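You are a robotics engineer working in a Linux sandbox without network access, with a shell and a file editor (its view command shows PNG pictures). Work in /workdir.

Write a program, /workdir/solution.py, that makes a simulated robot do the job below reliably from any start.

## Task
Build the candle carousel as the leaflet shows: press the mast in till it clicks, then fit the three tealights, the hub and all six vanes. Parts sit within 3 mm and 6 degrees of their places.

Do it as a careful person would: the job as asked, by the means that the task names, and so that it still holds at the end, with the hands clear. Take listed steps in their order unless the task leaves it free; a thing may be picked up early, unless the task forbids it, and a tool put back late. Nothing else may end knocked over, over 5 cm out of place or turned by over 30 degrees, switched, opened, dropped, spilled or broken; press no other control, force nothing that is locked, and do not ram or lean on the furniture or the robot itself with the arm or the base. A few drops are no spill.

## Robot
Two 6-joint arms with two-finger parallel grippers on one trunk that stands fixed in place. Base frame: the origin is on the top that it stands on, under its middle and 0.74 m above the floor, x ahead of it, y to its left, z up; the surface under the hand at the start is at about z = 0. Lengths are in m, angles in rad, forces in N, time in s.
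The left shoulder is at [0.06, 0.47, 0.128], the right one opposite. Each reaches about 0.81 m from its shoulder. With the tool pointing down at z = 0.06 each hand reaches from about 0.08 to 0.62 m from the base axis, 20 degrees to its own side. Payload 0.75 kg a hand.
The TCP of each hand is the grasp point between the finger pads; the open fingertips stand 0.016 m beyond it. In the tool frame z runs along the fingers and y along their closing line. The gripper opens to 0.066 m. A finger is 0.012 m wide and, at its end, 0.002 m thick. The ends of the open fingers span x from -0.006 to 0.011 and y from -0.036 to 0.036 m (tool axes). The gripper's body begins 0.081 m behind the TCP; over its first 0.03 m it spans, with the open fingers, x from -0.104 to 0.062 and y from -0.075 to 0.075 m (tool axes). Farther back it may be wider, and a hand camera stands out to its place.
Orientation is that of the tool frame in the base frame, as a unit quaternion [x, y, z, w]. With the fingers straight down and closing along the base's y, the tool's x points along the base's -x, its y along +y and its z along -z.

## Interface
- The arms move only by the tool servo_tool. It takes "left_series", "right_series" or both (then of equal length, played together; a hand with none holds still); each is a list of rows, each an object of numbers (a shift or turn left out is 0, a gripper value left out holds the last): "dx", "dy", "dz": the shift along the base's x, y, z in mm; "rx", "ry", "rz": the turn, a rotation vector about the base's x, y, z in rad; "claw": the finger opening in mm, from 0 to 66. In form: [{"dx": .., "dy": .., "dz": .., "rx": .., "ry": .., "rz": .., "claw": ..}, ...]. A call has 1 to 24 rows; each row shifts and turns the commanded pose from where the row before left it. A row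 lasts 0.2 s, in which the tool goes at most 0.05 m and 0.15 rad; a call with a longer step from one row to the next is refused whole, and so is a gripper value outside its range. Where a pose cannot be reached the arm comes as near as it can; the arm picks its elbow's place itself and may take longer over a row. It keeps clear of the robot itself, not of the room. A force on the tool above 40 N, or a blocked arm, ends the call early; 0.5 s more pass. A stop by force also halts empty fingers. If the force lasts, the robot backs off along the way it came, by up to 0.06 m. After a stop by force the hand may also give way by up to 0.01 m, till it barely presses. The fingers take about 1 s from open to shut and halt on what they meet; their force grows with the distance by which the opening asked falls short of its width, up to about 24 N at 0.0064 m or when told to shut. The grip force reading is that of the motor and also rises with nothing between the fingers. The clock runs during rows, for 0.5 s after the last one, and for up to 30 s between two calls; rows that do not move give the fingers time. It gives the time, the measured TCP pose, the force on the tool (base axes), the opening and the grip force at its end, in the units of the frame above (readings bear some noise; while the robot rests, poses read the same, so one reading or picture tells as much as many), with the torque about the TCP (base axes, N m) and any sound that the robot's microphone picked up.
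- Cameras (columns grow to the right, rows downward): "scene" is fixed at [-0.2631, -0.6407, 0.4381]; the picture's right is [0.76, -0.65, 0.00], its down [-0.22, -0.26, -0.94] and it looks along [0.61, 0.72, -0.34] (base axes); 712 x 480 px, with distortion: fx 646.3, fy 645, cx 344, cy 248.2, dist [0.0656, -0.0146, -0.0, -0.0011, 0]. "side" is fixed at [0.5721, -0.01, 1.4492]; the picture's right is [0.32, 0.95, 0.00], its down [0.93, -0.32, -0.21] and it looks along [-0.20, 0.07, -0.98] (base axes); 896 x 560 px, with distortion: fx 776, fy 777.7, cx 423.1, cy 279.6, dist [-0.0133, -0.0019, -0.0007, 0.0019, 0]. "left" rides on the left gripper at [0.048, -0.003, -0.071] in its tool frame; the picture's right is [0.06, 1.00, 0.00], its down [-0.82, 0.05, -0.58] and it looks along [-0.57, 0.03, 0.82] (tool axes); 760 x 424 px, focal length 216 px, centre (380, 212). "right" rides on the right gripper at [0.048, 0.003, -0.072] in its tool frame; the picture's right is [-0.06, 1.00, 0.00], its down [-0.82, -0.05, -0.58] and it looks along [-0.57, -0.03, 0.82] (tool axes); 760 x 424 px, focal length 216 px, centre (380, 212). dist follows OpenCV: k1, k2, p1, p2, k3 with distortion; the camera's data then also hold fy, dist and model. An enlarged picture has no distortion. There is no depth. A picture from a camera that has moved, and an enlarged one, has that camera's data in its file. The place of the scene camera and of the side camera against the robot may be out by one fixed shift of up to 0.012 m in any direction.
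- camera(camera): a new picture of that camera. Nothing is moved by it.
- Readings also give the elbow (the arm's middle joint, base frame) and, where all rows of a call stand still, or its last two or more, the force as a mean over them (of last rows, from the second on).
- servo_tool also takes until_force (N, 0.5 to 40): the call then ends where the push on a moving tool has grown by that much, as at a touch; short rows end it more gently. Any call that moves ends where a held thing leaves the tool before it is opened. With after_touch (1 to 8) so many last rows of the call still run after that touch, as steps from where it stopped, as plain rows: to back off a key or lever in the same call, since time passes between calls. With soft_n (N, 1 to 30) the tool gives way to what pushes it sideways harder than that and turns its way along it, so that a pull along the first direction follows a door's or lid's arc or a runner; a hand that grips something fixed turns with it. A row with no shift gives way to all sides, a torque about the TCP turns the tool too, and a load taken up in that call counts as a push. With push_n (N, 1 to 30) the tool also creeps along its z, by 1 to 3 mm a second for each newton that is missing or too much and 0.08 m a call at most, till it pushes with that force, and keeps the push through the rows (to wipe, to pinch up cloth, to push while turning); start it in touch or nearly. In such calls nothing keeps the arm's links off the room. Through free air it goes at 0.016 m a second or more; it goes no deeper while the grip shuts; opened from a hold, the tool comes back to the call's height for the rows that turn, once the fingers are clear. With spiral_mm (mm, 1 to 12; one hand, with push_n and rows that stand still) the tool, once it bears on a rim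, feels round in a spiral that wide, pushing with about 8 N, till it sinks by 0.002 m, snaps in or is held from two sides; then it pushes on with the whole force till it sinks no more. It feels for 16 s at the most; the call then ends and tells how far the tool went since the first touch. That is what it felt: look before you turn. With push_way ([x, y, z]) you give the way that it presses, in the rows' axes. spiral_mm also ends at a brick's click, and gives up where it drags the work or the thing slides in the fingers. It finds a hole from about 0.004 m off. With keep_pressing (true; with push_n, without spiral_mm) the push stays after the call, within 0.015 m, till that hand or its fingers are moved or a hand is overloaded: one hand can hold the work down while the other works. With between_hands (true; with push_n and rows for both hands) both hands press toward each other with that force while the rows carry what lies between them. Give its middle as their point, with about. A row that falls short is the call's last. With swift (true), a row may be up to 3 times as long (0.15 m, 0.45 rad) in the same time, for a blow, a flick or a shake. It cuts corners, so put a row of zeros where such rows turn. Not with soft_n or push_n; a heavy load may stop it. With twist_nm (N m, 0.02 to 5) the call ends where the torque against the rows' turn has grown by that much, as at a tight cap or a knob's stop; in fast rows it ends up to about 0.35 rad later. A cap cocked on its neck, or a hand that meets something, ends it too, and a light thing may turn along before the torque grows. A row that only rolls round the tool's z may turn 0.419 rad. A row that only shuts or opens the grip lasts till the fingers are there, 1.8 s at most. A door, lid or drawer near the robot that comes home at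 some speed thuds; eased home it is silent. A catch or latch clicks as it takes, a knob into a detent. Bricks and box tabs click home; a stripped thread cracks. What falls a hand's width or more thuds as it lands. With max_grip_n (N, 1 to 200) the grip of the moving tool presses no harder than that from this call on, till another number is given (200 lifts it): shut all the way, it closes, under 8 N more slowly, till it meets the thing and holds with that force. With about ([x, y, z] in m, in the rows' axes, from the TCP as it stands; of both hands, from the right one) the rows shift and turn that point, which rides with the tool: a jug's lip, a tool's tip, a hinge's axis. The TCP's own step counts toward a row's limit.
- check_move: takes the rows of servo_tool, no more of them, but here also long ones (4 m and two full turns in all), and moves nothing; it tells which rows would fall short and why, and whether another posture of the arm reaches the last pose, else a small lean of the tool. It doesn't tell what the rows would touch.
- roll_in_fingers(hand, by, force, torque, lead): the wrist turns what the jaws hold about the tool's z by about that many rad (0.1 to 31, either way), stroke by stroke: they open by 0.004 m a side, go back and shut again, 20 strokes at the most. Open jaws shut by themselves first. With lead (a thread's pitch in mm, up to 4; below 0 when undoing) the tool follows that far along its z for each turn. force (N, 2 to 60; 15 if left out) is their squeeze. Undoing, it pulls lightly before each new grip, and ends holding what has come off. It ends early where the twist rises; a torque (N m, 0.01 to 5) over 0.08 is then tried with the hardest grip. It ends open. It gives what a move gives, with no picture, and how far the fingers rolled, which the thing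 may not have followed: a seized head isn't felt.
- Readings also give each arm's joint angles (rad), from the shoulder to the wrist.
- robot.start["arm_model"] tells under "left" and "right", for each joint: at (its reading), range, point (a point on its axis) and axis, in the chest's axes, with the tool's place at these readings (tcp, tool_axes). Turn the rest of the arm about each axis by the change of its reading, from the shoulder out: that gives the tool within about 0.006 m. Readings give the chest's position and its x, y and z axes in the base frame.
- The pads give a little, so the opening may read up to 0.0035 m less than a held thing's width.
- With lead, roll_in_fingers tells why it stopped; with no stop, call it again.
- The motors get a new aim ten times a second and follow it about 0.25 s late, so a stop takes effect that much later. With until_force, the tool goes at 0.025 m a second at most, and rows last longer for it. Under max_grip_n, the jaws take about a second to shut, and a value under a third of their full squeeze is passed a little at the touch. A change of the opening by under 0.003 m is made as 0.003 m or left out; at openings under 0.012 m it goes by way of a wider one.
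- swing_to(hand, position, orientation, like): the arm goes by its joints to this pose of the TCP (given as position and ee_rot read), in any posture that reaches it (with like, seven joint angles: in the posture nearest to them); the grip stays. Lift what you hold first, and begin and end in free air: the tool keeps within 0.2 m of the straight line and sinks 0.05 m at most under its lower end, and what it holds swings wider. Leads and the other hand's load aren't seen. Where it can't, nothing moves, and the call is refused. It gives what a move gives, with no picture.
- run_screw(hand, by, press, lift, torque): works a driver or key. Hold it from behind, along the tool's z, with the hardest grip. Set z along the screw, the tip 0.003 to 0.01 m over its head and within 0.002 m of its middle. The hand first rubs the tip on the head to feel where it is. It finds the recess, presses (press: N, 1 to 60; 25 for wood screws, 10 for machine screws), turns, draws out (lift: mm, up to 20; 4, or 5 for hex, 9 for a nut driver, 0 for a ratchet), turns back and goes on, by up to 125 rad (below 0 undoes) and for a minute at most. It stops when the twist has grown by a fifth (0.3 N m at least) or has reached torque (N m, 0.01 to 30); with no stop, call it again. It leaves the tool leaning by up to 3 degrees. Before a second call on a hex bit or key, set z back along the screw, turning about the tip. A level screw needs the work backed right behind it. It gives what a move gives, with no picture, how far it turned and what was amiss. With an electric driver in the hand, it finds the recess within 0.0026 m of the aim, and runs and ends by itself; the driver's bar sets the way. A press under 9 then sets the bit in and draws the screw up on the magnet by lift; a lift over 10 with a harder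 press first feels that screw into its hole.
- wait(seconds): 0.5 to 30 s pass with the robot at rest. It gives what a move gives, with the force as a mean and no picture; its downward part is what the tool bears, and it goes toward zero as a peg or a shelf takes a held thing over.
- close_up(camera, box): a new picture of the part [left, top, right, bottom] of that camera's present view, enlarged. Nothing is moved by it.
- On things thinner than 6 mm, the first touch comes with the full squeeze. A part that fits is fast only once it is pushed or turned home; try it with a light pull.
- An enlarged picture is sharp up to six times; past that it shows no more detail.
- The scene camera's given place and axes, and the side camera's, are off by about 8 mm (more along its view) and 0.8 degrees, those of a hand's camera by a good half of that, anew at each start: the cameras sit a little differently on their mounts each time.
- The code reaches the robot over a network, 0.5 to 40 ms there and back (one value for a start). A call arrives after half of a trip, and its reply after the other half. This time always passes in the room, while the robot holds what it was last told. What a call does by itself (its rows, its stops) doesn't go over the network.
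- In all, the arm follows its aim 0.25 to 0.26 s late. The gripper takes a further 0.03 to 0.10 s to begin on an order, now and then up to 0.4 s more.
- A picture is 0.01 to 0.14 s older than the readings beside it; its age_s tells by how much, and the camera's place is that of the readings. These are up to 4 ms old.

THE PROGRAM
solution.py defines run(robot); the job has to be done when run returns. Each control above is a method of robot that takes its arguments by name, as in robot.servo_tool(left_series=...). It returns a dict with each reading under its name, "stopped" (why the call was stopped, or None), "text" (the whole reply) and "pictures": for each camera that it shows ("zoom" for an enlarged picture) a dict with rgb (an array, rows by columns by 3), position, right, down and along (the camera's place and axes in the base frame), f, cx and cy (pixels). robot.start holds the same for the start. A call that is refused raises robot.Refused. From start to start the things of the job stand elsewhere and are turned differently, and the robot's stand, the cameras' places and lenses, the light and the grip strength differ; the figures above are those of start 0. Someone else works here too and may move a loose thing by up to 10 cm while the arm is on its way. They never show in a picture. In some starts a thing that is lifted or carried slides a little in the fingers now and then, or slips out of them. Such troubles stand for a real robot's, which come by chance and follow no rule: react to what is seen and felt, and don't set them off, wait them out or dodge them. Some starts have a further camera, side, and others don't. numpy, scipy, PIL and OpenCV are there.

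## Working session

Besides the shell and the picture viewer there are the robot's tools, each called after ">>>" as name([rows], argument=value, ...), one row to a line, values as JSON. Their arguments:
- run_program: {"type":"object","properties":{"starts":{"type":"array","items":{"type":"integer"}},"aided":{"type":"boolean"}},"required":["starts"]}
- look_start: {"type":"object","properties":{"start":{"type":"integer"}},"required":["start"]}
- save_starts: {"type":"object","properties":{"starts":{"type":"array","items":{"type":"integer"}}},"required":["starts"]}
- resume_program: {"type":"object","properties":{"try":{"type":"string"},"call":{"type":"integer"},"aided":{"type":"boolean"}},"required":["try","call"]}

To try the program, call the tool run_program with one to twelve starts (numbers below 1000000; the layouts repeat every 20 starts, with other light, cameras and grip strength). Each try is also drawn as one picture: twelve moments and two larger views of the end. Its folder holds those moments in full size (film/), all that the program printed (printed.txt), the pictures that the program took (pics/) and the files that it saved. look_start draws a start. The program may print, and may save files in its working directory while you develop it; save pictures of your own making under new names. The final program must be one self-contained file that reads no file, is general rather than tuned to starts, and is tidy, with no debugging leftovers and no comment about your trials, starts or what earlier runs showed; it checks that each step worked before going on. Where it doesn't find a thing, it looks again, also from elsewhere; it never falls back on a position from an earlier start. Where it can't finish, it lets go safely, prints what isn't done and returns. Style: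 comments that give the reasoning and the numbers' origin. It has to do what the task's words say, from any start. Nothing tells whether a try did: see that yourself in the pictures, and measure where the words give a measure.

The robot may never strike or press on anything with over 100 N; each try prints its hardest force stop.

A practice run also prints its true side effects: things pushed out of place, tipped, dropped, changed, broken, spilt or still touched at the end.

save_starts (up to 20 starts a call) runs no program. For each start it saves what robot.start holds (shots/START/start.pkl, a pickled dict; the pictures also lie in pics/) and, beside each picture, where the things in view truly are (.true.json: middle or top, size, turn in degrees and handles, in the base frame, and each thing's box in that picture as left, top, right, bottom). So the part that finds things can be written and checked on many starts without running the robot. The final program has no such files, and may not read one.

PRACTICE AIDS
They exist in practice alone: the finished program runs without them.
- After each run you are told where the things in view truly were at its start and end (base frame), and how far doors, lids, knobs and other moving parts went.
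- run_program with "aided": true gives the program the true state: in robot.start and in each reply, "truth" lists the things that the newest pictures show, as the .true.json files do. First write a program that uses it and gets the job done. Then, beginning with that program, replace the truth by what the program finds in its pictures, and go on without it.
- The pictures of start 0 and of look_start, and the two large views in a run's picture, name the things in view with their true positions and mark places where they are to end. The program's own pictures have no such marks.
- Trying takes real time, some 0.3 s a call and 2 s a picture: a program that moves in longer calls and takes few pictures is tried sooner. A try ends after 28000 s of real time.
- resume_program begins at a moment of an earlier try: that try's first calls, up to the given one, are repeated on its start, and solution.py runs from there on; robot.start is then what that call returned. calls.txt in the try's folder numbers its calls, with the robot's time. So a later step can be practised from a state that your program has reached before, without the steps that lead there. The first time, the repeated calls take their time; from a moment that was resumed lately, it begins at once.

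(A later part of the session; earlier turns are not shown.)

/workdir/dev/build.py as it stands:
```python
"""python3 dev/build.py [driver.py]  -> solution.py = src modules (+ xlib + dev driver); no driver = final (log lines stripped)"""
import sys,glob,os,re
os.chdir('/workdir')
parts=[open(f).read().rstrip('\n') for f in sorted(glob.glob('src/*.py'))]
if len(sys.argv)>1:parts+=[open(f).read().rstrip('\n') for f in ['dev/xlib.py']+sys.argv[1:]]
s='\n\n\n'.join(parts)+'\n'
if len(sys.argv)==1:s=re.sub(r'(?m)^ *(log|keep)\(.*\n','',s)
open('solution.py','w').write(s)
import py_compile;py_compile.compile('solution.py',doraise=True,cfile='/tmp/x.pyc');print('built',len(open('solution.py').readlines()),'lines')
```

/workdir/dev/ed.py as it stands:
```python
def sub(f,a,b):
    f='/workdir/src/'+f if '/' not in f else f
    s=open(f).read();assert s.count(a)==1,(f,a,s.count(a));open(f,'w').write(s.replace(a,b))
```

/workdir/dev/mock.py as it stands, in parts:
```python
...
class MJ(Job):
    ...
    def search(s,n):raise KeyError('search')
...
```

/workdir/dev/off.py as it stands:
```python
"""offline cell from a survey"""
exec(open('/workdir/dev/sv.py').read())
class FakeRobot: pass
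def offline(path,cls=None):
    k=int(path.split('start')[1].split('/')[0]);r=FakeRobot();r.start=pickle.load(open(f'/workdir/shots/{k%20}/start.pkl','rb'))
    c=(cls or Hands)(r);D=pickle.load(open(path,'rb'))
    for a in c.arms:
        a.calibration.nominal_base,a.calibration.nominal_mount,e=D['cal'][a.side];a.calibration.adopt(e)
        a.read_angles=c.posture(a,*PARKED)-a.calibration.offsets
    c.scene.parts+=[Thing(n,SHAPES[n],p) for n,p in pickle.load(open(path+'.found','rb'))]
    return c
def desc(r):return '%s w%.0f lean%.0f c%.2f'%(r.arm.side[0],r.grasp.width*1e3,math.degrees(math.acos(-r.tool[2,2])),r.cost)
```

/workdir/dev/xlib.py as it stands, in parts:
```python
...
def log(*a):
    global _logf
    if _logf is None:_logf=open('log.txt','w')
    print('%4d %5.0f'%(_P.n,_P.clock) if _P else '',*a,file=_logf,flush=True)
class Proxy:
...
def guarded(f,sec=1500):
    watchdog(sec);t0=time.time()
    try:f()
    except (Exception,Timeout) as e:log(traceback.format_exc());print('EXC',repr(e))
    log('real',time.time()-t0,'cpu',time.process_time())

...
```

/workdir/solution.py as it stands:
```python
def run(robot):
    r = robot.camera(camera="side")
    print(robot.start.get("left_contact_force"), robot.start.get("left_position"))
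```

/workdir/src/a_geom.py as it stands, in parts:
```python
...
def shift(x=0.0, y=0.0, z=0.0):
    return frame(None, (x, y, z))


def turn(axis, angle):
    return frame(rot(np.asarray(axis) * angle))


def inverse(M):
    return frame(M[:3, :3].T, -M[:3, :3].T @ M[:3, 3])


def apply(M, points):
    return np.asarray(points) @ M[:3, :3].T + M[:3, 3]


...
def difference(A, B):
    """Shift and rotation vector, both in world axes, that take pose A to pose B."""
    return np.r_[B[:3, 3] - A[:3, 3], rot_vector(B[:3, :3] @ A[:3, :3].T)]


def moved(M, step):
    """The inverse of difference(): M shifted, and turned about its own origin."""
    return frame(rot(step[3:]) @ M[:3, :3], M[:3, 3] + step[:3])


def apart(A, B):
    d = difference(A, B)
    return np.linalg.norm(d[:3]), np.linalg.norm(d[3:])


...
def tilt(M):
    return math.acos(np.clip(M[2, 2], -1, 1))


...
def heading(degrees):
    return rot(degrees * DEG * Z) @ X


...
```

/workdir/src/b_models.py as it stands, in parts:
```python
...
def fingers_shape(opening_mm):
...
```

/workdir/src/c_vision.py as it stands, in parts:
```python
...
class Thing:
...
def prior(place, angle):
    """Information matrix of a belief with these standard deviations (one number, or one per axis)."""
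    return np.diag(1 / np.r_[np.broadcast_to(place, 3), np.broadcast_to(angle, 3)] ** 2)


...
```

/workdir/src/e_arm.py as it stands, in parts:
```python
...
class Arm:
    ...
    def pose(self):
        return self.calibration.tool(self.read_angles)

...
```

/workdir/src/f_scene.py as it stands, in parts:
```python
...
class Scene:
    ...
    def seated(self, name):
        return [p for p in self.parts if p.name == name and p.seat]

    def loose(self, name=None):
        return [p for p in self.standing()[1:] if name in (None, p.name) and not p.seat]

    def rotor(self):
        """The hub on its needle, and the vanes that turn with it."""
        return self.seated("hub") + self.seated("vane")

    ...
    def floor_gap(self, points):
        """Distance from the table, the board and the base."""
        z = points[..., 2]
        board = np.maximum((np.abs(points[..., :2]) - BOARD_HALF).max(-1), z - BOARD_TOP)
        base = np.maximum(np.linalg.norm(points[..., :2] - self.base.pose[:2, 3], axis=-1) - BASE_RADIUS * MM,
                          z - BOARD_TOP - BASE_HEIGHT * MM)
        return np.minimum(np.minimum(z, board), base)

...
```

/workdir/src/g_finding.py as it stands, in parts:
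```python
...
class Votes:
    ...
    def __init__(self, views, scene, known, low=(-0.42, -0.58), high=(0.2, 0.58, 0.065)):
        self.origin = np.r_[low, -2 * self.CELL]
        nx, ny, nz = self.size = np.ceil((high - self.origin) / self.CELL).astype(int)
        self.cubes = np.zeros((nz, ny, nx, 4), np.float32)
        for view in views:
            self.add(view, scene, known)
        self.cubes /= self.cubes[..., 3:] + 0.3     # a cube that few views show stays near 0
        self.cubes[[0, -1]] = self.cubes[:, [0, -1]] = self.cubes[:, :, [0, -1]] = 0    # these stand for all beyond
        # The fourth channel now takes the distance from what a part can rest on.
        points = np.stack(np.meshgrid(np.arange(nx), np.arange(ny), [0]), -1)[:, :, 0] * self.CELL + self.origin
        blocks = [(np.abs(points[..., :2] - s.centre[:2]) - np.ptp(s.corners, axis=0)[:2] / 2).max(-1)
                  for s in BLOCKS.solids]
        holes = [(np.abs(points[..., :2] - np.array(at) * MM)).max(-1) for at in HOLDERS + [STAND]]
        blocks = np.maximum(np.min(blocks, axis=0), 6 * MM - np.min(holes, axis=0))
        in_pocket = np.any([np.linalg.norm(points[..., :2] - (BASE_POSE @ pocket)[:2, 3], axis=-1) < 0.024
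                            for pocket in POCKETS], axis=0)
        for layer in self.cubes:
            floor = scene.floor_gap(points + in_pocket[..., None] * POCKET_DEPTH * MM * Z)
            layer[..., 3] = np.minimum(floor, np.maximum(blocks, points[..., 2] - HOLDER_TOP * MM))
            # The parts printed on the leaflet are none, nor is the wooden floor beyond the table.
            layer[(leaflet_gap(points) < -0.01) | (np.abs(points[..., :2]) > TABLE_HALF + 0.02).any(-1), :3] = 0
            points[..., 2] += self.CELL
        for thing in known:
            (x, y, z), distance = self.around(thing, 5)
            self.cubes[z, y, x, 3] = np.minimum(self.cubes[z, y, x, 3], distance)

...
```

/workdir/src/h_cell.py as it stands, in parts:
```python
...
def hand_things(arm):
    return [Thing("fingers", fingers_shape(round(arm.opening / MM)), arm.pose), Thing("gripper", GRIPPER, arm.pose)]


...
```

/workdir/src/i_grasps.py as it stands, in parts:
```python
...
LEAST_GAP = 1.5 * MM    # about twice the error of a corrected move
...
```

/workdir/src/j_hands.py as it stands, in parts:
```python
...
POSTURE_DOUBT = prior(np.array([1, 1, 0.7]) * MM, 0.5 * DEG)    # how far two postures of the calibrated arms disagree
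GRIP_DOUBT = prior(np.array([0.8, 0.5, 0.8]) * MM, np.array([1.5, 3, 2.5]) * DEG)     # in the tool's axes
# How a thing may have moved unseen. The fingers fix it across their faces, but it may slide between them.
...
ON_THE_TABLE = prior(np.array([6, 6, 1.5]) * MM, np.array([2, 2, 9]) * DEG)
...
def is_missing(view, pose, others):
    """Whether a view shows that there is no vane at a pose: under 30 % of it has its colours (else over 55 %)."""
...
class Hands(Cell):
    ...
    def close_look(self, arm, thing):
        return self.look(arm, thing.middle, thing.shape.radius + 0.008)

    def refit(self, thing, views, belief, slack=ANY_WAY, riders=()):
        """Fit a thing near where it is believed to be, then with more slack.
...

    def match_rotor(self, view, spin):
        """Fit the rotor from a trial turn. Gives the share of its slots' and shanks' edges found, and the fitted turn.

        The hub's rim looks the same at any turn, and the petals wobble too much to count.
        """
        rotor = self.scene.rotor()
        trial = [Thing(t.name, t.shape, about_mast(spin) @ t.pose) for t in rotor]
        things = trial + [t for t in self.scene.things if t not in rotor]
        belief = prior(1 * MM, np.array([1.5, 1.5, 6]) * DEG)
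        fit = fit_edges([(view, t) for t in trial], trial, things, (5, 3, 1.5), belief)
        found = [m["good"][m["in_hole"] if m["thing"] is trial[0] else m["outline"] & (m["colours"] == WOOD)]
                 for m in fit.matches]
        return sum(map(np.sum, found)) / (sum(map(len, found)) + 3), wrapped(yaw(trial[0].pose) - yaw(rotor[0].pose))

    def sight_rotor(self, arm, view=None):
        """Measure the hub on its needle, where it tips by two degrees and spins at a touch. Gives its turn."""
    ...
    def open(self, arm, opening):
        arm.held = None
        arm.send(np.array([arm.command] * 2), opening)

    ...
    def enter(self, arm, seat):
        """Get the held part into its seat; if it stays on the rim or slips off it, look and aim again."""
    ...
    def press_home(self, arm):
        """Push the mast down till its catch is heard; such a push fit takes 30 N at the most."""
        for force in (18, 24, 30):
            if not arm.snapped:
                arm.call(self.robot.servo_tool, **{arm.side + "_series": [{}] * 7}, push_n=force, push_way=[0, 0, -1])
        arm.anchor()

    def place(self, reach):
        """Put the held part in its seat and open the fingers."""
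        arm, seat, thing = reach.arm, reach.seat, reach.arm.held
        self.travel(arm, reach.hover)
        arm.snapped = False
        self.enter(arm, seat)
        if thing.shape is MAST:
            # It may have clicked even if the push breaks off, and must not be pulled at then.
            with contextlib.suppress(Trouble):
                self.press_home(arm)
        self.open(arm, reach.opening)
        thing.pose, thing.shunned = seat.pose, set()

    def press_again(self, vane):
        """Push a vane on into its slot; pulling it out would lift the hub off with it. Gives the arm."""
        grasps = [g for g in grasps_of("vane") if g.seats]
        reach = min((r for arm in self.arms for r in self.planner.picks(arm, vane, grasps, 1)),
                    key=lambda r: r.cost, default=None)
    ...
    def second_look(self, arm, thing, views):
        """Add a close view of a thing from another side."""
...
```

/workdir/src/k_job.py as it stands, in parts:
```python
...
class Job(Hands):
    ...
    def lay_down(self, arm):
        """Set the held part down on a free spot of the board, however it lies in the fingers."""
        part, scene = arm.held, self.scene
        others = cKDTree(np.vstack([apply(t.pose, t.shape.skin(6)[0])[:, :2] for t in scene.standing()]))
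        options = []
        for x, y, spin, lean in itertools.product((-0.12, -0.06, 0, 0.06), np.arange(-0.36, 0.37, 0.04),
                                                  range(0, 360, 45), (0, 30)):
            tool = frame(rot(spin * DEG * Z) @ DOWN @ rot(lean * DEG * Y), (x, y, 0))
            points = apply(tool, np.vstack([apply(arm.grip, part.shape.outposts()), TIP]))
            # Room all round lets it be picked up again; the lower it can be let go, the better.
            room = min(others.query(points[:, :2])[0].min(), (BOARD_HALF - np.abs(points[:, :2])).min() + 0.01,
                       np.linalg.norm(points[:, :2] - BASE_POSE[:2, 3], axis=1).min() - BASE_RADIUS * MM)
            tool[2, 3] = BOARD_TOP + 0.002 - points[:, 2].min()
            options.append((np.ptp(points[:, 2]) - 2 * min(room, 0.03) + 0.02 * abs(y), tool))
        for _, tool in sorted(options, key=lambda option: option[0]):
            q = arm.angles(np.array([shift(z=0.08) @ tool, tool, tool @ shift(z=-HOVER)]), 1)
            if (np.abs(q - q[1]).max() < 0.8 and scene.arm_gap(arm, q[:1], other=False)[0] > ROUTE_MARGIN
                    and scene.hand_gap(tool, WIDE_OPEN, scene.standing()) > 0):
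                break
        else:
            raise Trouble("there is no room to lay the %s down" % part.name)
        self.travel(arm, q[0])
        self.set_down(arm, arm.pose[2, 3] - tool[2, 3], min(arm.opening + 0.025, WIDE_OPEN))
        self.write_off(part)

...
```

```bash
cd /workdir
cat > dev/x_lights.py <<'EOF'
_run=run
del KIT["hub"], KIT["vane"]
_open=Hands.open
def _logged_open(self,arm,opening):
    if arm.held and arm.held.name=='tealight':
        tips=apply(arm.pose,fingers_shape(round(arm.opening/MM)).corners)
        log('OPEN tips gap %.1f'%(self.scene.floor_gap(tips).min()/MM),'tips over foot %.1f'%(apply(inverse(arm.held.pose),tips)[:,2].min()/MM),'foot z %.1f'%(arm.held.pose[2,3]/MM),'force',arm.reply[arm.side+'_contact_force'],'lean %.0f'%(180-tilt(arm.pose)/DEG))
    _open(self,arm,opening)
Hands.open=_logged_open
def run(robot):
    guarded(lambda:_run(Proxy(robot)),1500)
EOF
python3 dev/build.py dev/x_lights.py; grep -n "log(\|keep(" src/j_hands.py | cut -c1-170
```

```text
built 3145 lines
113:        log("refit", thing.name, "share %.2f" % fit.share, fit.count, difference(expected[0], poses[0]) / [MM, MM, MM, DEG, DEG, DEG])
118:        keep(self, "view", views, thing)
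147:        log("show", goal)
191:        log("rotor", "%.2f %.0f" % (share, spin / DEG))
215:        log("shut on", "%.1f of %.1f" % (arm.opening / MM, width / MM), arm.reply[arm.side + "_finger_force"])
251:        log("at grasp", (apply(arm.pose, TIP) - apply(tool, TIP)) / MM)
326:        log("lowered to", "%.0f" % (height / MM), (offset(arm.held, seat) - height * Z) / MM, arm.reply[arm.side + "_contact_force"])
363:        log("held in seat", offset(arm.held, seat) / MM)
430:            log("off seat", thing.name, np.array(pose_change(thing.shape, thing.seat.pose, thing.pose)) / [MM, DEG], difference(thing.seat.pose, thing.pose) / [MM, MM
440:        log("drag", angle / DEG, done / DEG)
```

>>> run_program(starts=[196,199], aided=true)

```text
start 196: the program ran to its end; ended at 210 s after 146 calls; force stops 0; side effects: none; picture: runs/045_start196/film.png
truly, at the start (base frame, m): red heart tealight middle [0.22, 0.023, 0.021], turned -108.0 degrees; red heart tealight middle [0.252, 0.453, 0.021], turned -26.0 degrees; red heart tealight middle [0.307, 0.231, 0.021], turned -178.0 degrees; fan hub middle [0.488, 0.31, 0.026], turned 12.0 degrees; petal vane middle [0.283, -0.102, 0.017], turned 3.0 degrees; petal vane middle [0.397, -0.069, 0.018], turned 107.0 degrees; petal vane middle [0.465, -0.07, 0.019], turned 87.0 degrees; petal vane middle [0.271, -0.198, 0.029], turned 144.0 degrees; petal vane middle [0.339, -0.323, 0.014], turned -104.0 degrees; petal vane middle [0.475, -0.194, 0.019], turned 120.0 degrees; brass mast middle [0.443, 0.23, 0.088], turned -90.0 degrees; carousel base middle [0.363, 0.08, 0.019], turned -90.0 degrees; teal work board middle [0.373, 0.08, 0.014], turned -90.0 degrees; candle carousel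 leaflet middle [0.644, -0.017, 0.133], turned -91.0 degrees
truly, at the end (base frame, m): red heart tealight middle [0.313, 0.08, 0.035], turned -91.0 degrees; red heart tealight middle [0.388, 0.037, 0.035], turned 30.0 degrees; red heart tealight middle [0.389, 0.123, 0.035], turned 150.0 degrees; fan hub middle [0.488, 0.31, 0.026], turned 12.0 degrees; petal vane middle [0.283, -0.102, 0.017], turned 3.0 degrees; petal vane middle [0.397, -0.069, 0.018], turned 107.0 degrees; petal vane middle [0.465, -0.07, 0.019], turned 87.0 degrees; petal vane middle [0.271, -0.198, 0.029], turned 144.0 degrees; petal vane middle [0.339, -0.323, 0.014], turned -104.0 degrees; petal vane middle [0.475, -0.194, 0.019], turned 120.0 degrees; brass mast middle [0.363, 0.08, 0.09], turned 148.0 degrees; carousel base middle [0.363, 0.08, 0.019], turned -90.0 degrees; teal work board middle [0.373, 0.08, 0.014], turned -90.0 degrees

start 199: the program ran to its end; ended at 219 s after 144 calls; force stops 0; side effects: none; picture: runs/045_start199/film.png
truly, at the start (base frame, m): red heart tealight middle [0.208, 0.091, 0.02], turned 26.0 degrees; red heart tealight middle [0.287, 0.144, 0.021], turned -167.0 degrees; red heart tealight middle [0.199, 0.238, 0.017], turned 114.0 degrees; fan hub middle [0.43, 0.249, 0.026], turned -99.0 degrees; petal vane middle [0.266, -0.17, 0.017], turned -103.0 degrees; petal vane middle [0.349, -0.173, 0.029], turned -107.0 degrees; petal vane middle [0.477, -0.199, 0.019], turned -120.0 degrees; petal vane middle [0.269, -0.333, 0.018], turned 15.0 degrees; petal vane middle [0.358, -0.32, 0.029], turned -90.0 degrees; petal vane middle [0.454, -0.343, 0.019], turned 78.0 degrees; brass mast middle [0.443, 0.13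, 0.088], turned -90.0 degrees; carousel base middle [0.363, -0.02, 0.019], turned -90.0 degrees; teal work board middle [0.373, -0.02, 0.014], turned -90.0 degrees; candle carousel leaflet middle [0.648, 0.026, 0.133], turned -90.0 degrees
truly, at the end (base frame, m): red heart tealight middle [0.389, 0.023, 0.035], turned 150.0 degrees; red heart tealight middle [0.313, -0.02, 0.035], turned -90.0 degrees; red heart tealight middle [0.388, -0.062, 0.035], turned 30.0 degrees; fan hub middle [0.43, 0.249, 0.026], turned -99.0 degrees; petal vane middle [0.266, -0.17, 0.017], turned -103.0 degrees; petal vane middle [0.349, -0.173, 0.029], turned -107.0 degrees; petal vane middle [0.477, -0.199, 0.019], turned -120.0 degrees; petal vane middle [0.269, -0.333, 0.018], turned 15.0 degrees; petal vane middle [0.358, -0.32, 0.029], turned -90.0 degrees; petal vane middle [0.454, -0.343, 0.019], turned 78.0 degrees; brass mast middle [0.363, -0.02, 0.09], turned -88.0 degrees
```

```bash
cd /workdir && for s in 196 199; do echo == $s; awk '$1>54' runs/045_start$s/log.txt | grep -aE "OPEN|at grasp|lowered|view|Trouble|Lost|off seat|->" | cut -c1-150; done
```

```text
== 196
  60    90    view 5 ERR [-0.1 -0.2  1.3] yaw -0.0 tilt 0.4/0 true [-10.   0.  90.] 148
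  60    90 off seat mast [1.28 0.43] [ 0.11  0.34  1.26  0.4  -0.17 -0.02]
  60    90 PLAN tealight [-153.33  -56.17   20.32] l w39 lean10 c0.38 -> l w39 lean10 c0.66 on base yaw 180 spin 0
  63   100    view 6 ERR [-0.4  0.5 -0.9] yaw 0.8 tilt 0.6/0 true [-153.  -57.   21.] -108
  66   103 at grasp [1.02 0.23 1.21]
  70   107    view 7 ERR [-0.1  0.4 -0.5] yaw 0.4 tilt 2.3/1 true [-154.  -57.   50.] -108
  70   107 DELIVER tealight l w39 lean-1 c0.00 -> l w39 lean8 c0.64 on base yaw 180 spin 0
  72   109    view 8 ERR [-0.6 -0.2 -0.7] yaw 0.9 tilt 1.7/3 true [-61.   1.  54.] -91
  72   109    view 9 ERR [ 0.1 -0.  -0.6] yaw -0.1 tilt 0.1/0 true [-10.   0.  19.] -90
  73   110 lowered to 9 [ 0.23 -0.13  0.96] [0.7, -0.2, 1.9]
  74   112 lowered to -1 [-0.04 -0.06  1.31] [-0.4, 0.2, 2.8]
  74   112 OPEN tips gap 3.6 tips over foot 9.9 foot z 22.7 force [-0.4, 0.2, 2.8] lean 10
  78   115    view 10 ERR [-0.2  0.2 -0.5] yaw 0.2 tilt 0.5/0 true [-60.   0.  35.] -91
  78   115 off seat tealight [0.61 0.95] [-0.28  0.3  -0.52  0.38  0.29 -0.82]
  78   115 PLAN tealight [-66.2  151.75  20.62] l w39 lean20 c0.41 -> l w39 lean20 c0.60 on base yaw 60 spin 0
  81   124    view 11 ERR [-0.2 -0.2 -0.6] yaw 0.7 tilt 0.6/0 true [-66. 151.  21.] -178
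  83   126 at grasp [0.7  0.67 0.45]
  87   130    view 12 ERR [-0.1  0.4 -0.7] yaw -0.5 tilt 1.0/0 true [-65. 151.  55.] -178
  87   130 DELIVER tealight l w39 lean-1 c0.00 -> l w39 lean19 c0.38 on base yaw 60 spin 0
  89   132    view 13 ERR [-0.2  0.2 -0.4] yaw -0.2 tilt 0.7/1 true [13. 41. 59.] 152
  89   132    view 14 ERR [-0.2  0.  -0.7] yaw -0.2 tilt 0.2/0 true [-10.   0.  19.] -90
  91   134 lowered to 9 [0.03 0.45 0.21] [0.0, 0.5, 1.8]
  92   136 lowered to -1 [ 0.31 -0.12  1.51] [1.0, -0.6, 3.9]
  92   136 OPEN tips gap 3.8 tips over foot 9.9 foot z 22.9 force [1.0, -0.6, 3.9] lean 19
  96   139    view 15 ERR [-0.7 -0.2 -0.2] yaw -0.2 tilt 1.5/0 true [16. 43. 35.] 150
  96   139 off seat tealight [0.63 1.5 ] [ 0.1  -0.28 -0.2   0.93  1.16 -0.17]
  96   139 PLAN tealight [-119.73  373.4    20.7 ] l w39 lean10 c0.35 -> l w39 lean10 c0.41 on board yaw -150 spin 0
  99   150    view 16 ERR [ 1.4  0.8 -0.3] yaw 0.2 tilt 0.6/0 true [-121.  373.   21.] -26
 104   155 at grasp [ 0.8   0.74 -1.09]
 108   158    view 17 ERR [1.  0.5 0. ] yaw -0.0 tilt 0.9/0 true [-118.  373.   57.] -26
 108   158 DELIVER tealight l w39 lean-1 c0.00 -> l w39 lean11 c0.41 on board yaw 180 spin 0
 110   163    view 18 ERR [ 0.   0.5 -0.1] yaw -0.1 tilt 0.2/1 true [-128.   -2.   37.] -90
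 112   165 lowered to 3 [-0.04  0.01  0.64] [-1.0, 3.3, 0.3]
 113   166 lowered to -1 [-0.56  0.74  0.85] [1.2, -1.7, 5.8]
 113   166 OPEN tips gap 8.0 tips over foot 8.1 foot z 8.8 force [1.2, -1.7, 5.8] lean 11
 116   169 PLAN tealight [-130.34    0.     21.  ] l w39 lean10 c0.39 -> l w39 lean10 c0.77 on base yaw -60 spin 0
 118   171    view 19 ERR [ 0.2 -0.1 -0.1] yaw 0.1 tilt 0.1/0 true [-131.    1.   21.] -90
 122   175 at grasp [ 0.5   0.28 -0.52]
 126   179    view 20 ERR [-0.3 -0.3 -0.5] yaw -0.0 tilt 1.1/0 true [-129.    2.   55.] -90
 126   179 DELIVER tealight l w39 lean-1 c0.00 -> l w39 lean9 c0.67 on base yaw -60 spin 0
 128   185    view 21 ERR [-0.5 -0.4 -0.1] yaw -0.1 tilt 1.4/1 true [ 18. -44.  64.] 30
 128   185    view 22 ERR [-0.3  0.2 -0.6] yaw 0.0 tilt 0.1/0 true [-10.   0.  19.] -90
 133   190 lowered to 9 [-0.59  1.21 -3.06] [-0.9, 1.3, -2.6]
 134   191 lowered to -1 [-0.16  0.5   1.14] [9.1, -10.5, 2.5]
 134   191 OPEN tips gap 4.1 tips over foot 10.6 foot z 22.6 force [9.1, -10.5, 2.5] lean 10
 138   195    view 23 ERR [-0.4  0.4  2.2] yaw 0.6 tilt 18.6/0 true [ 15. -43.  35.] 30
 138   195 off seat tealight [ 2.45 18.61] [  1.02  -2.81   2.82 -17.28  -6.9    0.12]
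 140   200    view 24 ERR [-0.5  0.3  0. ] yaw -0.4 tilt 0.2/0 true [ 15. -43.  35.] 30
 140   200 off seat tealight [0.73 0.48] [-0.42  0.55  0.02 -0.02 -0.23 -0.42]
 141   200    view 25 ERR [-0.4  0.3 -0. ] yaw -0.6 tilt 0.2/0 true [ 15. -43.  35.] 30
 141   200 off seat tealight [0.74 0.61] [-0.38  0.61 -0.03  0.05 -0.24 -0.56]
 143   202    view 26 ERR [-0.1 -0.1 -0.1] yaw -0.2 tilt 0.7/0 true [-60.   0.  35.] -91
 143   202 off seat tealight [0.21 1.36] [ 0.07 -0.19 -0.15 -0.22 -0.68 -1.16]
 144   202    view 27 ERR [-0.5 -0.5  0.4] yaw -0.6 tilt 0.2/0 true [16. 43. 35.] 150
 144   202 off seat tealight [1.04 0.61] [ 0.51 -0.82  0.4   0.1  -0.2  -0.57]
== 199
  56    85    view 6 ERR [-0.3  0.1 -0.1] yaw 0.7 tilt 0.8/0 true [-86. 164.  21.] -167
  58    88 at grasp [ 0.53  0.54 -0.48]
  62    91    view 7 ERR [0.4 0.  0.5] yaw -0.9 tilt 1.8/0 true [-86. 163.  55.] -167
  62    91 DELIVER tealight l w39 lean-1 c0.00 -> l w39 lean18 c0.40 on base yaw 180 spin 0
  65   101    view 8 ERR [0.2 0.2 0.3] yaw -0.1 tilt 1.9/2 true [-60.   2.  54.] -89
  65   101    view 9 ERR [ 0.1 -0.2 -0.2] yaw -0.1 tilt 0.1/0 true [-10.   0.  19.] -90
  70   106 lowered to 9 [-0.1  -1.46 -1.07] [-1.0, 1.3, -0.2]
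  71   108 lowered to -1 [-0.36  0.03  1.3 ] [0.3, 0.4, 2.7]
  71   108 OPEN tips gap 3.1 tips over foot 9.1 foot z 23.1 force [0.3, 0.4, 2.7] lean 19
  75   111    view 10 ERR [-0.2  0.2  0.4] yaw -0.3 tilt 1.1/0 true [-60.   0.  35.] -90
  75   111 off seat tealight [0.5  1.15] [-0.38  0.09  0.43 -0.42  1.01 -0.33]
  75   111 PLAN tealight [-165.33  111.32   19.99] l w39 lean7 c0.40 -> l w39 lean20 c0.63 on base yaw 60 spin 0
  78   118    view 11 ERR [-0.4  0.9 -0.1] yaw -3.4 tilt 23.1/22 true [-165.  111.   20.] 26
  83   123 at grasp [-0.54  0.27 -0.73]
  87   126    view 12 ERR [-0.   0.7 -0.3] yaw -2.8 tilt 21.4/22 true [-165.  112.   52.] 26
  87   126 DELIVER tealight l w39 lean-1 c0.00 -> l w39 lean18 c0.40 on base yaw 60 spin 0
  89   132    view 13 ERR [-0.2  0.1  0.1] yaw 0.7 tilt 0.7/1 true [14. 42. 57.] 149
  89   132    view 14 ERR [-0.  -0.2 -0.3] yaw 0.0 tilt 0.1/0 true [-10.   0.  19.] -90
  91   134 lowered to 9 [-0.68 -0.17 -0.34] [0.7, -1.4, 2.2]
  92   136 lowered to -1 [ 1.08 -0.55  1.4 ] [0.5, -1.7, 5.3]
  92   136 OPEN tips gap 3.0 tips over foot 9.0 foot z 23.1 force [0.5, -1.7, 5.3] lean 18
  96   139    view 15 ERR [-0.1 -0.5  1.1] yaw -0.2 tilt 0.6/0 true [16. 43. 35.] 150
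  96   139 off seat tealight [1.6  0.65] [ 0.8  -0.71  1.06  0.45  0.41 -0.25]
  96   139 PLAN tealight [-173.51  258.16   17.56] l w39 lean14 c0.38 -> l w39 lean0 c0.42 on board yaw -150 spin 0
  98   148    view 16 ERR [-0.7  0.3  0.4] yaw 2.0 tilt 14.3/16 true [-174.  258.   17.] 114
 103   153 at grasp [ 0.41  1.01 -1.22]
 107   156    view 17 ERR [-1.2  0.3 -0.3] yaw 1.7 tilt 16.3/17 true [-173.  257.   55.] 115
 107   156 DELIVER tealight l w39 lean-1 c0.00 -> l w39 lean2 c0.44 on board yaw 180 spin 0
 110   165    view 18 ERR [ 0.1 -0.6  0.6] yaw -0.3 tilt 0.2/1 true [-129.    0.   39.] -89
 111   166 lowered to 3 [ 0.51 -0.1   0.05] [-0.4, 0.5, 1.6]
 112   167 lowered to -1 [ 0.57 -0.32  1.45] [1.0, -1.2, 5.5]
 112   167 OPEN tips gap 9.8 tips over foot 9.3 foot z 9.5 force [1.0, -1.2, 5.5] lean 2
 115   171 PLAN tealight [-130.34    0.     21.  ] r w39 lean10 c0.38 -> r w39 lean10 c0.68 on base yaw -60 spin 0
 119   182    view 19 ERR [ 0.2 -0.  -0.8] yaw 0.2 tilt 0.2/0 true [-130.    0.   21.] -90
 125   188 at grasp [-0.12  0.12 -0.77]
 129   192    view 20 ERR [ 0.1 -0.4 -0.2] yaw -0.5 tilt 2.0/0 true [-129.    1.   52.] -90
 129   192 DELIVER tealight r w39 lean-1 c0.00 -> r w39 lean8 c0.63 on base yaw -60 spin 0
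 132   205    view 21 ERR [-0.4 -0.  -0.4] yaw -0.7 tilt 1.3/2 true [ 16. -44.  57.] 31
 132   205    view 22 ERR [ 0.2  0.5 -0.9] yaw -0.1 tilt 0.2/0 true [-10.   0.  19.] -90
 133   206 lowered to 9 [ 0.29 -0.51  0.16] [1.5, 2.0, 1.0]
 134   208 lowered to -1 [-0.58  1.28  1.3 ] [0.2, -0.2, 5.2]
 134   208 OPEN tips gap 4.3 tips over foot 10.8 foot z 22.6 force [0.2, -0.2, 5.2] lean 9
 138   212    view 23 ERR [ 0.1  0.2 -0.6] yaw -0.3 tilt 1.9/0 true [ 15. -42.  35.] 30
 138   212 off seat tealight [1.61 1.93] [ 0.07  1.1  -0.59 -1.88  0.32 -0.3 ]
 140   214    view 24 ERR [-0.5  0.3 -0.5] yaw -0.3 tilt 0.6/0 true [-60.   0.  35.] -90
 140   214 off seat tealight [0.79 0.63] [-0.44  0.4  -0.46  0.28 -0.5  -0.27]
 141   214    view 25 ERR [-0.1 -0.3  0.4] yaw 0.1 tilt 0.7/0 true [16. 43. 35.] 150
 141   214 off seat tealight [1.19 0.67] [ 0.83 -0.53  0.39  0.54  0.4   0.06]
 143   216    view 26 ERR [-0.3  0.1 -0.2] yaw -0.1 tilt 1.3/0 true [ 15. -42.  35.] 30
 143   216 off seat tealight [1.49 1.28] [-0.2   1.19 -0.21 -1.24 -0.27 -0.1 ]
```

```bash
cd /workdir && cat > dev/t91.py <<'EOF'
import re,glob,numpy as np,collections
rows=[];moved=collections.Counter()
for f in sorted(glob.glob('/workdir/runs/0[2-4]*/log.txt')):
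    L=open(f,errors='ignore').read().split('\n')
    for a,b in zip(L,L[1:]):
        if 'refit base' in a:
            m=re.search(r'ERR \[([^\]]*)\] yaw (\S+) tilt \S+ true \[([^\]]*)\] (\S+)',b)
            s=re.search(r'share (\S+) (\d+)',a)
            if m:
                e=[float(x) for x in m.group(1).split()];t=[float(x) for x in m.group(3).split()]
                rows.append(e+[float(m.group(2)),float(s.group(1)),int(s.group(2))])
                if abs(t[0]+10)>1 or abs(t[1])>1 or abs(int(m.group(4))+90)>0: moved[(f.split('/')[3],tuple(t),m.group(4))]+=1
R=np.array(rows);print(len(R));d=np.hypot(R[:,0],R[:,1])
for n,v in(('xy',d),('z',abs(R[:,2])),('yaw',abs(R[:,3]))):print(n,np.percentile(v,[50,90,99,100]).round(2))
print('share',np.percentile(R[:,4],[0,1,10,50]),'count',np.percentile(R[:,5],[0,1,10,50]))
print(moved)
EOF
python3 dev/t91.py; grep -n "about_mast" src/*.py dev/mock.py | cut -c1-160
```

```text
342
xy [0.41 0.76 1.01 1.17]
z [0.4 0.8 1.1 1.6]
yaw [0.  0.1 0.2 2.3]
share [0.    0.287 0.83  0.9  ] count [  0.     6.56 115.   127.  ]
Counter()
src/i_grasps.py:176:def about_mast(angle):
src/i_grasps.py:197:            spin = about_mast(reach.seat.spin)
src/i_grasps.py:364:        tools = np.array([about_mast(spin) @ tool for spin in spins])
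src/j_hands.py:162:        trial = [Thing(t.name, t.shape, about_mast(spin) @ t.pose) for t in rotor]
src/j_hands.py:186:                    if not any(is_missing(view, about_mast(trial) @ vane.pose, others) for vane in vanes)]
```

```bash
cd /workdir && cp -r src dev/src_0725 && sed -n 36,72p src/f_scene.py && sed -n 174,180p src/i_grasps.py && sed -n 298,346p src/j_hands.py && sed -n 416,438p src/j_hands.py
```

```text
        self.arms = arms
        self.board = Thing("board", BOARD, np.eye(4))
        self.blocks = Thing("blocks", BLOCKS, np.eye(4))
        self.base = Thing("base", BASE, BASE_POSE)
        self.parts = [Thing("mast", MAST, shift(STAND[0] * MM, STAND[1] * MM, 0.013))]      # first sought in its stand
        self._cloud = None, None
        self.rng = np.random.default_rng(0)

    @property
    def fixed(self):
        return [self.board, self.blocks, self.base]

    @property
    def things(self):
        return self.fixed + self.parts

    def seated(self, name):
        return [p for p in self.parts if p.name == name and p.seat]

    def loose(self, name=None):
        return [p for p in self.standing()[1:] if name in (None, p.name) and not p.seat]

    def rotor(self):
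        """The hub on its needle, and the vanes that turn with it."""
        return self.seated("hub") + self.seated("vane")

    def reseat(self):
        """Put what is assembled back on its true place, which the last look may have seen a millimetre off."""
        self.base.pose = BASE_POSE
        for part in self.seated("mast") + self.seated("tealight") + self.rotor():
            part.pose = part.seat.pose

    def spin_rotor(self, angle):
        seat = self.seated("hub")[0].seat
        seat.local = seat.local @ turn(Z, angle)
        self.reseat()



def about_mast(angle):
    return BASE_POSE @ turn(Z, angle) @ inverse(BASE_POSE)


class Planner:
        self.let_go(giver, giving.opening)
        self.sight_held(taker)

    def aim(self, arm, seat):
        """One picture of the held part and its seat: what is off in the calibration then cancels."""
        scene, thing, over, support = self.scene, arm.held, arm.pose, seat.support
        scene.reseat()
        if thing.shape is HUB and support.shape is MAST:
            # The hub hides the needle below it, so draw it aside, away from the camera.
            with contextlib.suppress(Trouble):
                arm.go(shift(*-0.042 * unit(over[:3, 0] * [1, 1, 0]) + 0.005 * Z) @ over, 0.02)
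        view = self.look(arm, (apply(seat.pose, thing.shape.entry) + thing.middle) / 2, 0.065)
        self.sight_held(arm, view)
        if arm.unsure and support is not scene.board:
            self.show(arm)
        if support.shape is HUB:
            self.expect_rotor(arm, view)
            # The peg will right the hub; and should it have drawn the hub up, it has to push it down again.
            seen, known = (apply(pose, HUB_TOP * MM * Z) for pose in (support.pose, support.seat.pose))
            support.pose = shift(*np.clip(seen - known, -0.002, 0.002)) @ support.seat.pose
        elif support is not scene.board:
            # Where it is too much hidden, its known place is good to a millimetre as well.
            self.refit(support, [view], prior(np.array([1, 1, 0.5]) * MM, 0.2 * DEG))

    def lower(self, arm, seat, height, step, within=None, aside=0.0):
        """Take the held part to this height over its seat, and so far aside along its x."""
        goal = shift(z=height) @ seat.pose @ shift(x=aside) @ inverse(arm.grip)
        arm.go(goal, step, within, apply(arm.grip, arm.held.shape.entry))
        log("lowered to", "%.0f" % (height / MM), (offset(arm.held, seat) - height * Z) / MM, arm.reply[arm.side + "_contact_force"])

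    def enter(self, arm, seat):
        """Get the held part into its seat; if it stays on the rim or slips off it, look and aim again."""
        thing = arm.held
        # The camera looks along a held vane, and sees its peg up to 2 mm farther from the hub's middle than it is.
        for aside in np.array([0.5, 0.8, 1.8, -0.5]) * MM * (thing.shape is VANE):
            self.aim(arm, seat)
            if np.linalg.norm(offset(thing, seat)[:2]) > 0.01:
                self.lower(arm, seat, seat.depth + OVER, 0.02)
            self.lower(arm, seat, seat.depth + 0.003, 0.008, 0.9 * MM, aside)
            # The arm gives about 1 mm per newton, so a part on the rim is pressed with some 6 N only.
            self.lower(arm, seat, max(seat.depth - 0.007, -0.001), 0.003, aside=aside)
            if offset(thing, seat)[2] < max(seat.depth - 0.003, 0.003) and self.push_down(arm, seat):
                return
            arm.go(shift(z=seat.depth + 0.01 - offset(thing, seat)[2]) @ arm.pose, 0.006)
            arm.unsure = True
        raise Trouble("the %s doesn't go in" % thing.name)

    def push_down(self, arm, seat):
        """Aim below the seat, which presses by as many newtons as millimetres. Tells whether the part is in."""
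            return self.look(arm, apply(thing.pose, 0.02 * X), 0.075)
        return self.close_look(arm, thing)

    def sits(self, arm, thing):
        """Whether a part is home in its seat. Raises Lost if it is gone."""
        views = [self.seat_look(arm, thing)]
        for again in (False, True):
            self.scene.reseat()
            if again:
                self.second_look(arm, thing, views)
            if thing.shape is VANE:     # it is judged against the hub as the same picture shows it
                views = views[-1:]
                self.sight_rotor(views[0].arm, views[0])
            found = self.refit(thing, views, prior(np.array([0.8, 0.8, 1.5]) * MM, 2 * DEG))
            log("off seat", thing.name, np.array(pose_change(thing.shape, thing.seat.pose, thing.pose)) / [MM, DEG], difference(thing.seat.pose, thing.pose) / [MM, MM, MM, DEG, DEG, DEG])
            if found and is_home(thing, thing.seat):
                return True
        if not found:
            raise Lost(thing)
        return False

    def drag_rotor(self, arm, angle):
        """With the open fingers round a seated vane, turn the hub. Caged so, it neither jams nor runs on."""
```

```bash
cd /workdir && python3 - <<'EOF'
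exec(open('/workdir/dev/ed.py').read())
sub('f_scene.py','''        self.base = Thing("base", BASE, BASE_POSE)
''','''        self.base = Thing("base", BASE, BASE_POSE)
        self.base_place = BASE_POSE
''')
sub('f_scene.py','''        self.base.pose = BASE_POSE
        for part in self.seated("mast") + self.seated("tealight") + self.rotor():
            part.pose = part.seat.pose
''','''        self.base.pose = self.base_place
        for part in self.assembled():
            part.pose = part.seat.pose

    def note_base(self):
        """The base is loose. If it was just seen farther off than a look errs (1.2 mm, 0.2 degrees), it has moved."""
        seen = shift(*self.base.pose[:2, 3], BOARD_TOP) @ turn(Z, yaw(self.base.pose))
        if np.any(np.array(apart(seen, self.base_place)) > (1.5 * MM, 0.7 * DEG)):
            log("BASE MOVED", difference(BASE_POSE, seen) / [MM, MM, MM, DEG, DEG, DEG])
            self.base_place = seen

    def about_mast(self, angle):
        return self.base_place @ turn(Z, angle) @ inverse(self.base_place)
''')
sub('f_scene.py','''    def reseat(self):
''','''    def assembled(self):
        """What stands on the base, each part after the one that bears it."""
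        return self.seated("mast") + self.seated("tealight") + self.rotor()

    def reseat(self):
''')
sub('i_grasps.py','''def about_mast(angle):
    return BASE_POSE @ turn(Z, angle) @ inverse(BASE_POSE)


''','')
sub('i_grasps.py','spin = about_mast(reach.seat.spin)','spin = scene.about_mast(reach.seat.spin)')
sub('i_grasps.py','[about_mast(spin) @ tool for','[self.scene.about_mast(spin) @ tool for')
sub('j_hands.py','Thing(t.name, t.shape, about_mast(spin) @ t.pose)','Thing(t.name, t.shape, self.scene.about_mast(spin) @ t.pose)')
sub('j_hands.py','is_missing(view, about_mast(trial) @','is_missing(view, scene.about_mast(trial) @')
sub('g_finding.py','(BASE_POSE @ pocket)[:2, 3]','(scene.base.pose @ pocket)[:2, 3]')
sub('k_job.py','points[:, :2] - BASE_POSE[:2, 3]','points[:, :2] - scene.base.pose[:2, 3]')
sub('j_hands.py','''            self.refit(support, [view], prior(np.array([1, 1, 0.5]) * MM, 0.2 * DEG))
''','''            self.refit(support, [view], STANDING_DOUBT)
            scene.note_base()
''')
sub('j_hands.py','''GRIP_DOUBT = prior(''','''STANDING_DOUBT = prior(np.array([1, 1, 0.5]) * MM, 0.2 * DEG)   # for the base and the mast in it
GRIP_DOUBT = prior(''')
sub('j_hands.py','''    def match_rotor(self, view, spin):
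''','''    def sight_base(self, arm):
        scene = self.scene
        self.refit(scene.base, [self.close_look(arm, scene.base)], STANDING_DOUBT, ON_THE_TABLE, scene.assembled())
        scene.note_base()
        scene.reseat()

    def match_rotor(self, view, spin):
''')
sub('j_hands.py','''                self.second_look(arm, thing, views)
            if thing.shape is VANE:     # it is judged against the hub as the same picture shows it
                views = views[-1:]
                self.sight_rotor(views[0].arm, views[0])
''','''                self.second_look(arm, thing, views)
            if thing.shape is VANE:     # it is judged against the hub as the same picture shows it
                views = views[-1:]
                self.sight_rotor(views[0].arm, views[0])
            elif again:                 # perhaps it is the base that is out of place
                self.sight_base(views[-1].arm)
''')
sub('j_hands.py','''                self.press_home(arm)
        self.open(arm, reach.opening)
''','''                self.press_home(arm)
        # With a deep grip the fingertips may have come down on the base, and would drag it along as they open.
        fingers = hand_things(arm)[0]
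        if self.scene.floor_gap(apply(fingers.pose, fingers.shape.corners)).min() < LEAST_GAP:
            log("TIPS LOW")
            arm.go(shift(z=0.003) @ arm.pose, 0.003)
        self.open(arm, reach.opening)
''')
EOF
python3 dev/build.py && python3 dev/lint.py; cat dev/x_fault.py | head -60
```

```text
built 3050 lines
unused def run 3044
long []
# drops parts on purpose in mid-carry, to exercise the recovery
class Faulty(Job):
    def __init__(s,r):
        super().__init__(r)
        s.frng=np.random.default_rng(int(abs(r.start['left_position'][0]*1e4+r.start['right_position'][1]*3e4)))
        s.carries=collections.Counter();s.ns=0
        s.when={'mast':{1},'tealight':{int(s.frng.integers(1,4))},'hub':{1,2},'vane':{int(s.frng.integers(1,12))}}
        for k in list(s.when):
            if k not in FAULTS:s.when[k]=set()
    def drive(s,arm,way,opening=None):
        if arm.held:
            n=arm.held.name;s.carries[n]+=1
            if s.carries[n] in s.when[n]:
                pts=[arm.q]+list(way);u=s.frng.random()*len(way);k=int(u);mid=pts[k]+(u-k)*(pts[k+1]-pts[k])
                super().drive(arm,pts[1:k+1]+[mid])
                log('FAULT drop',n,arm.held.middle/MM)
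                arm.send(np.array([arm.command]*4),min(arm.opening+0.012,0.066));arm.send(np.array([arm.command]*5),0.0)
                arm.anchor();raise Trouble('a move was cut short: forced drop')
        super().drive(arm,way,opening)
    def take_stock(s,views,**region):
        s.ns+=1
        if s.ns>1:
            os.makedirs('stock',exist_ok=True)
            pickle.dump(dict(views=[dump_view(v) for v in views],parts=[tdump(t) for t in s.scene.parts],missing=s.missing(),region=region,truth=_P.truth,origin=_P.origin),open('stock/%02d.pkl'%s.ns,'wb'))
        before=list(s.scene.parts);h=super().take_stock(views,**region)
        if s.ns>1:
            for t in s.scene.parts:
                if t not in before:log('STOCK',s.ns,t.name,truth_error(t))
        return h
FAULTS=('mast','tealight','hub','vane')
Job=Faulty
_run=run
def run(robot):
    guarded(lambda:_run(Proxy(robot)),4200)
```

```bash
cd /workdir && cat > dev/x_base.py <<'EOF'
# deep grips on tealights, and a shove of the base through one seated tealight
class Shover(Job):
    def __init__(s,r):
        super().__init__(r)
        s.frng=np.random.default_rng(int(abs(r.start['left_position'][0]*1e4+r.start['right_position'][1]*3e4)))
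        s.when=int(s.frng.choice([1,2,3,3]));s.count=0
    def reach_in(s,reach,thing):
        ok=super().reach_in(reach,thing)
        if thing.name=='tealight' and s.frng.random()<0.7:
            reach.arm.go(shift(z=-s.frng.uniform(0.003,0.005))@reach.arm.pose,0.003);log('FAULT deep')
        return ok
    def open(s,arm,opening):
        t=arm.held
        if t and t.name=='tealight':
            tips=apply(arm.pose,fingers_shape(round(arm.opening/MM)).corners)
            log('OPEN tips gap %.1f'%(s.scene.floor_gap(tips).min()/MM),'foot z %.1f'%(t.pose[2,3]/MM),'force',arm.reply[arm.side+'_contact_force'])
            if np.linalg.norm(t.pose[:2,3]-BASE_POSE[:2,3])<0.07 and t.pose[2,3]<0.027:
                s.count+=1
                if s.count==s.when:
                    a=s.frng.uniform(0,360);d=s.frng.uniform(0.004,0.01)
                    with contextlib.suppress(Trouble):arm.go(shift(*d*heading(a))@arm.pose,0.003)
                    log('FAULT shove',a,d)
        super().open(arm,opening)
Job=Shover
_run=run
def run(robot):
    guarded(lambda:_run(Proxy(robot)),2700)
EOF
python3 dev/build.py dev/x_base.py
```

```text
built 3187 lines
```

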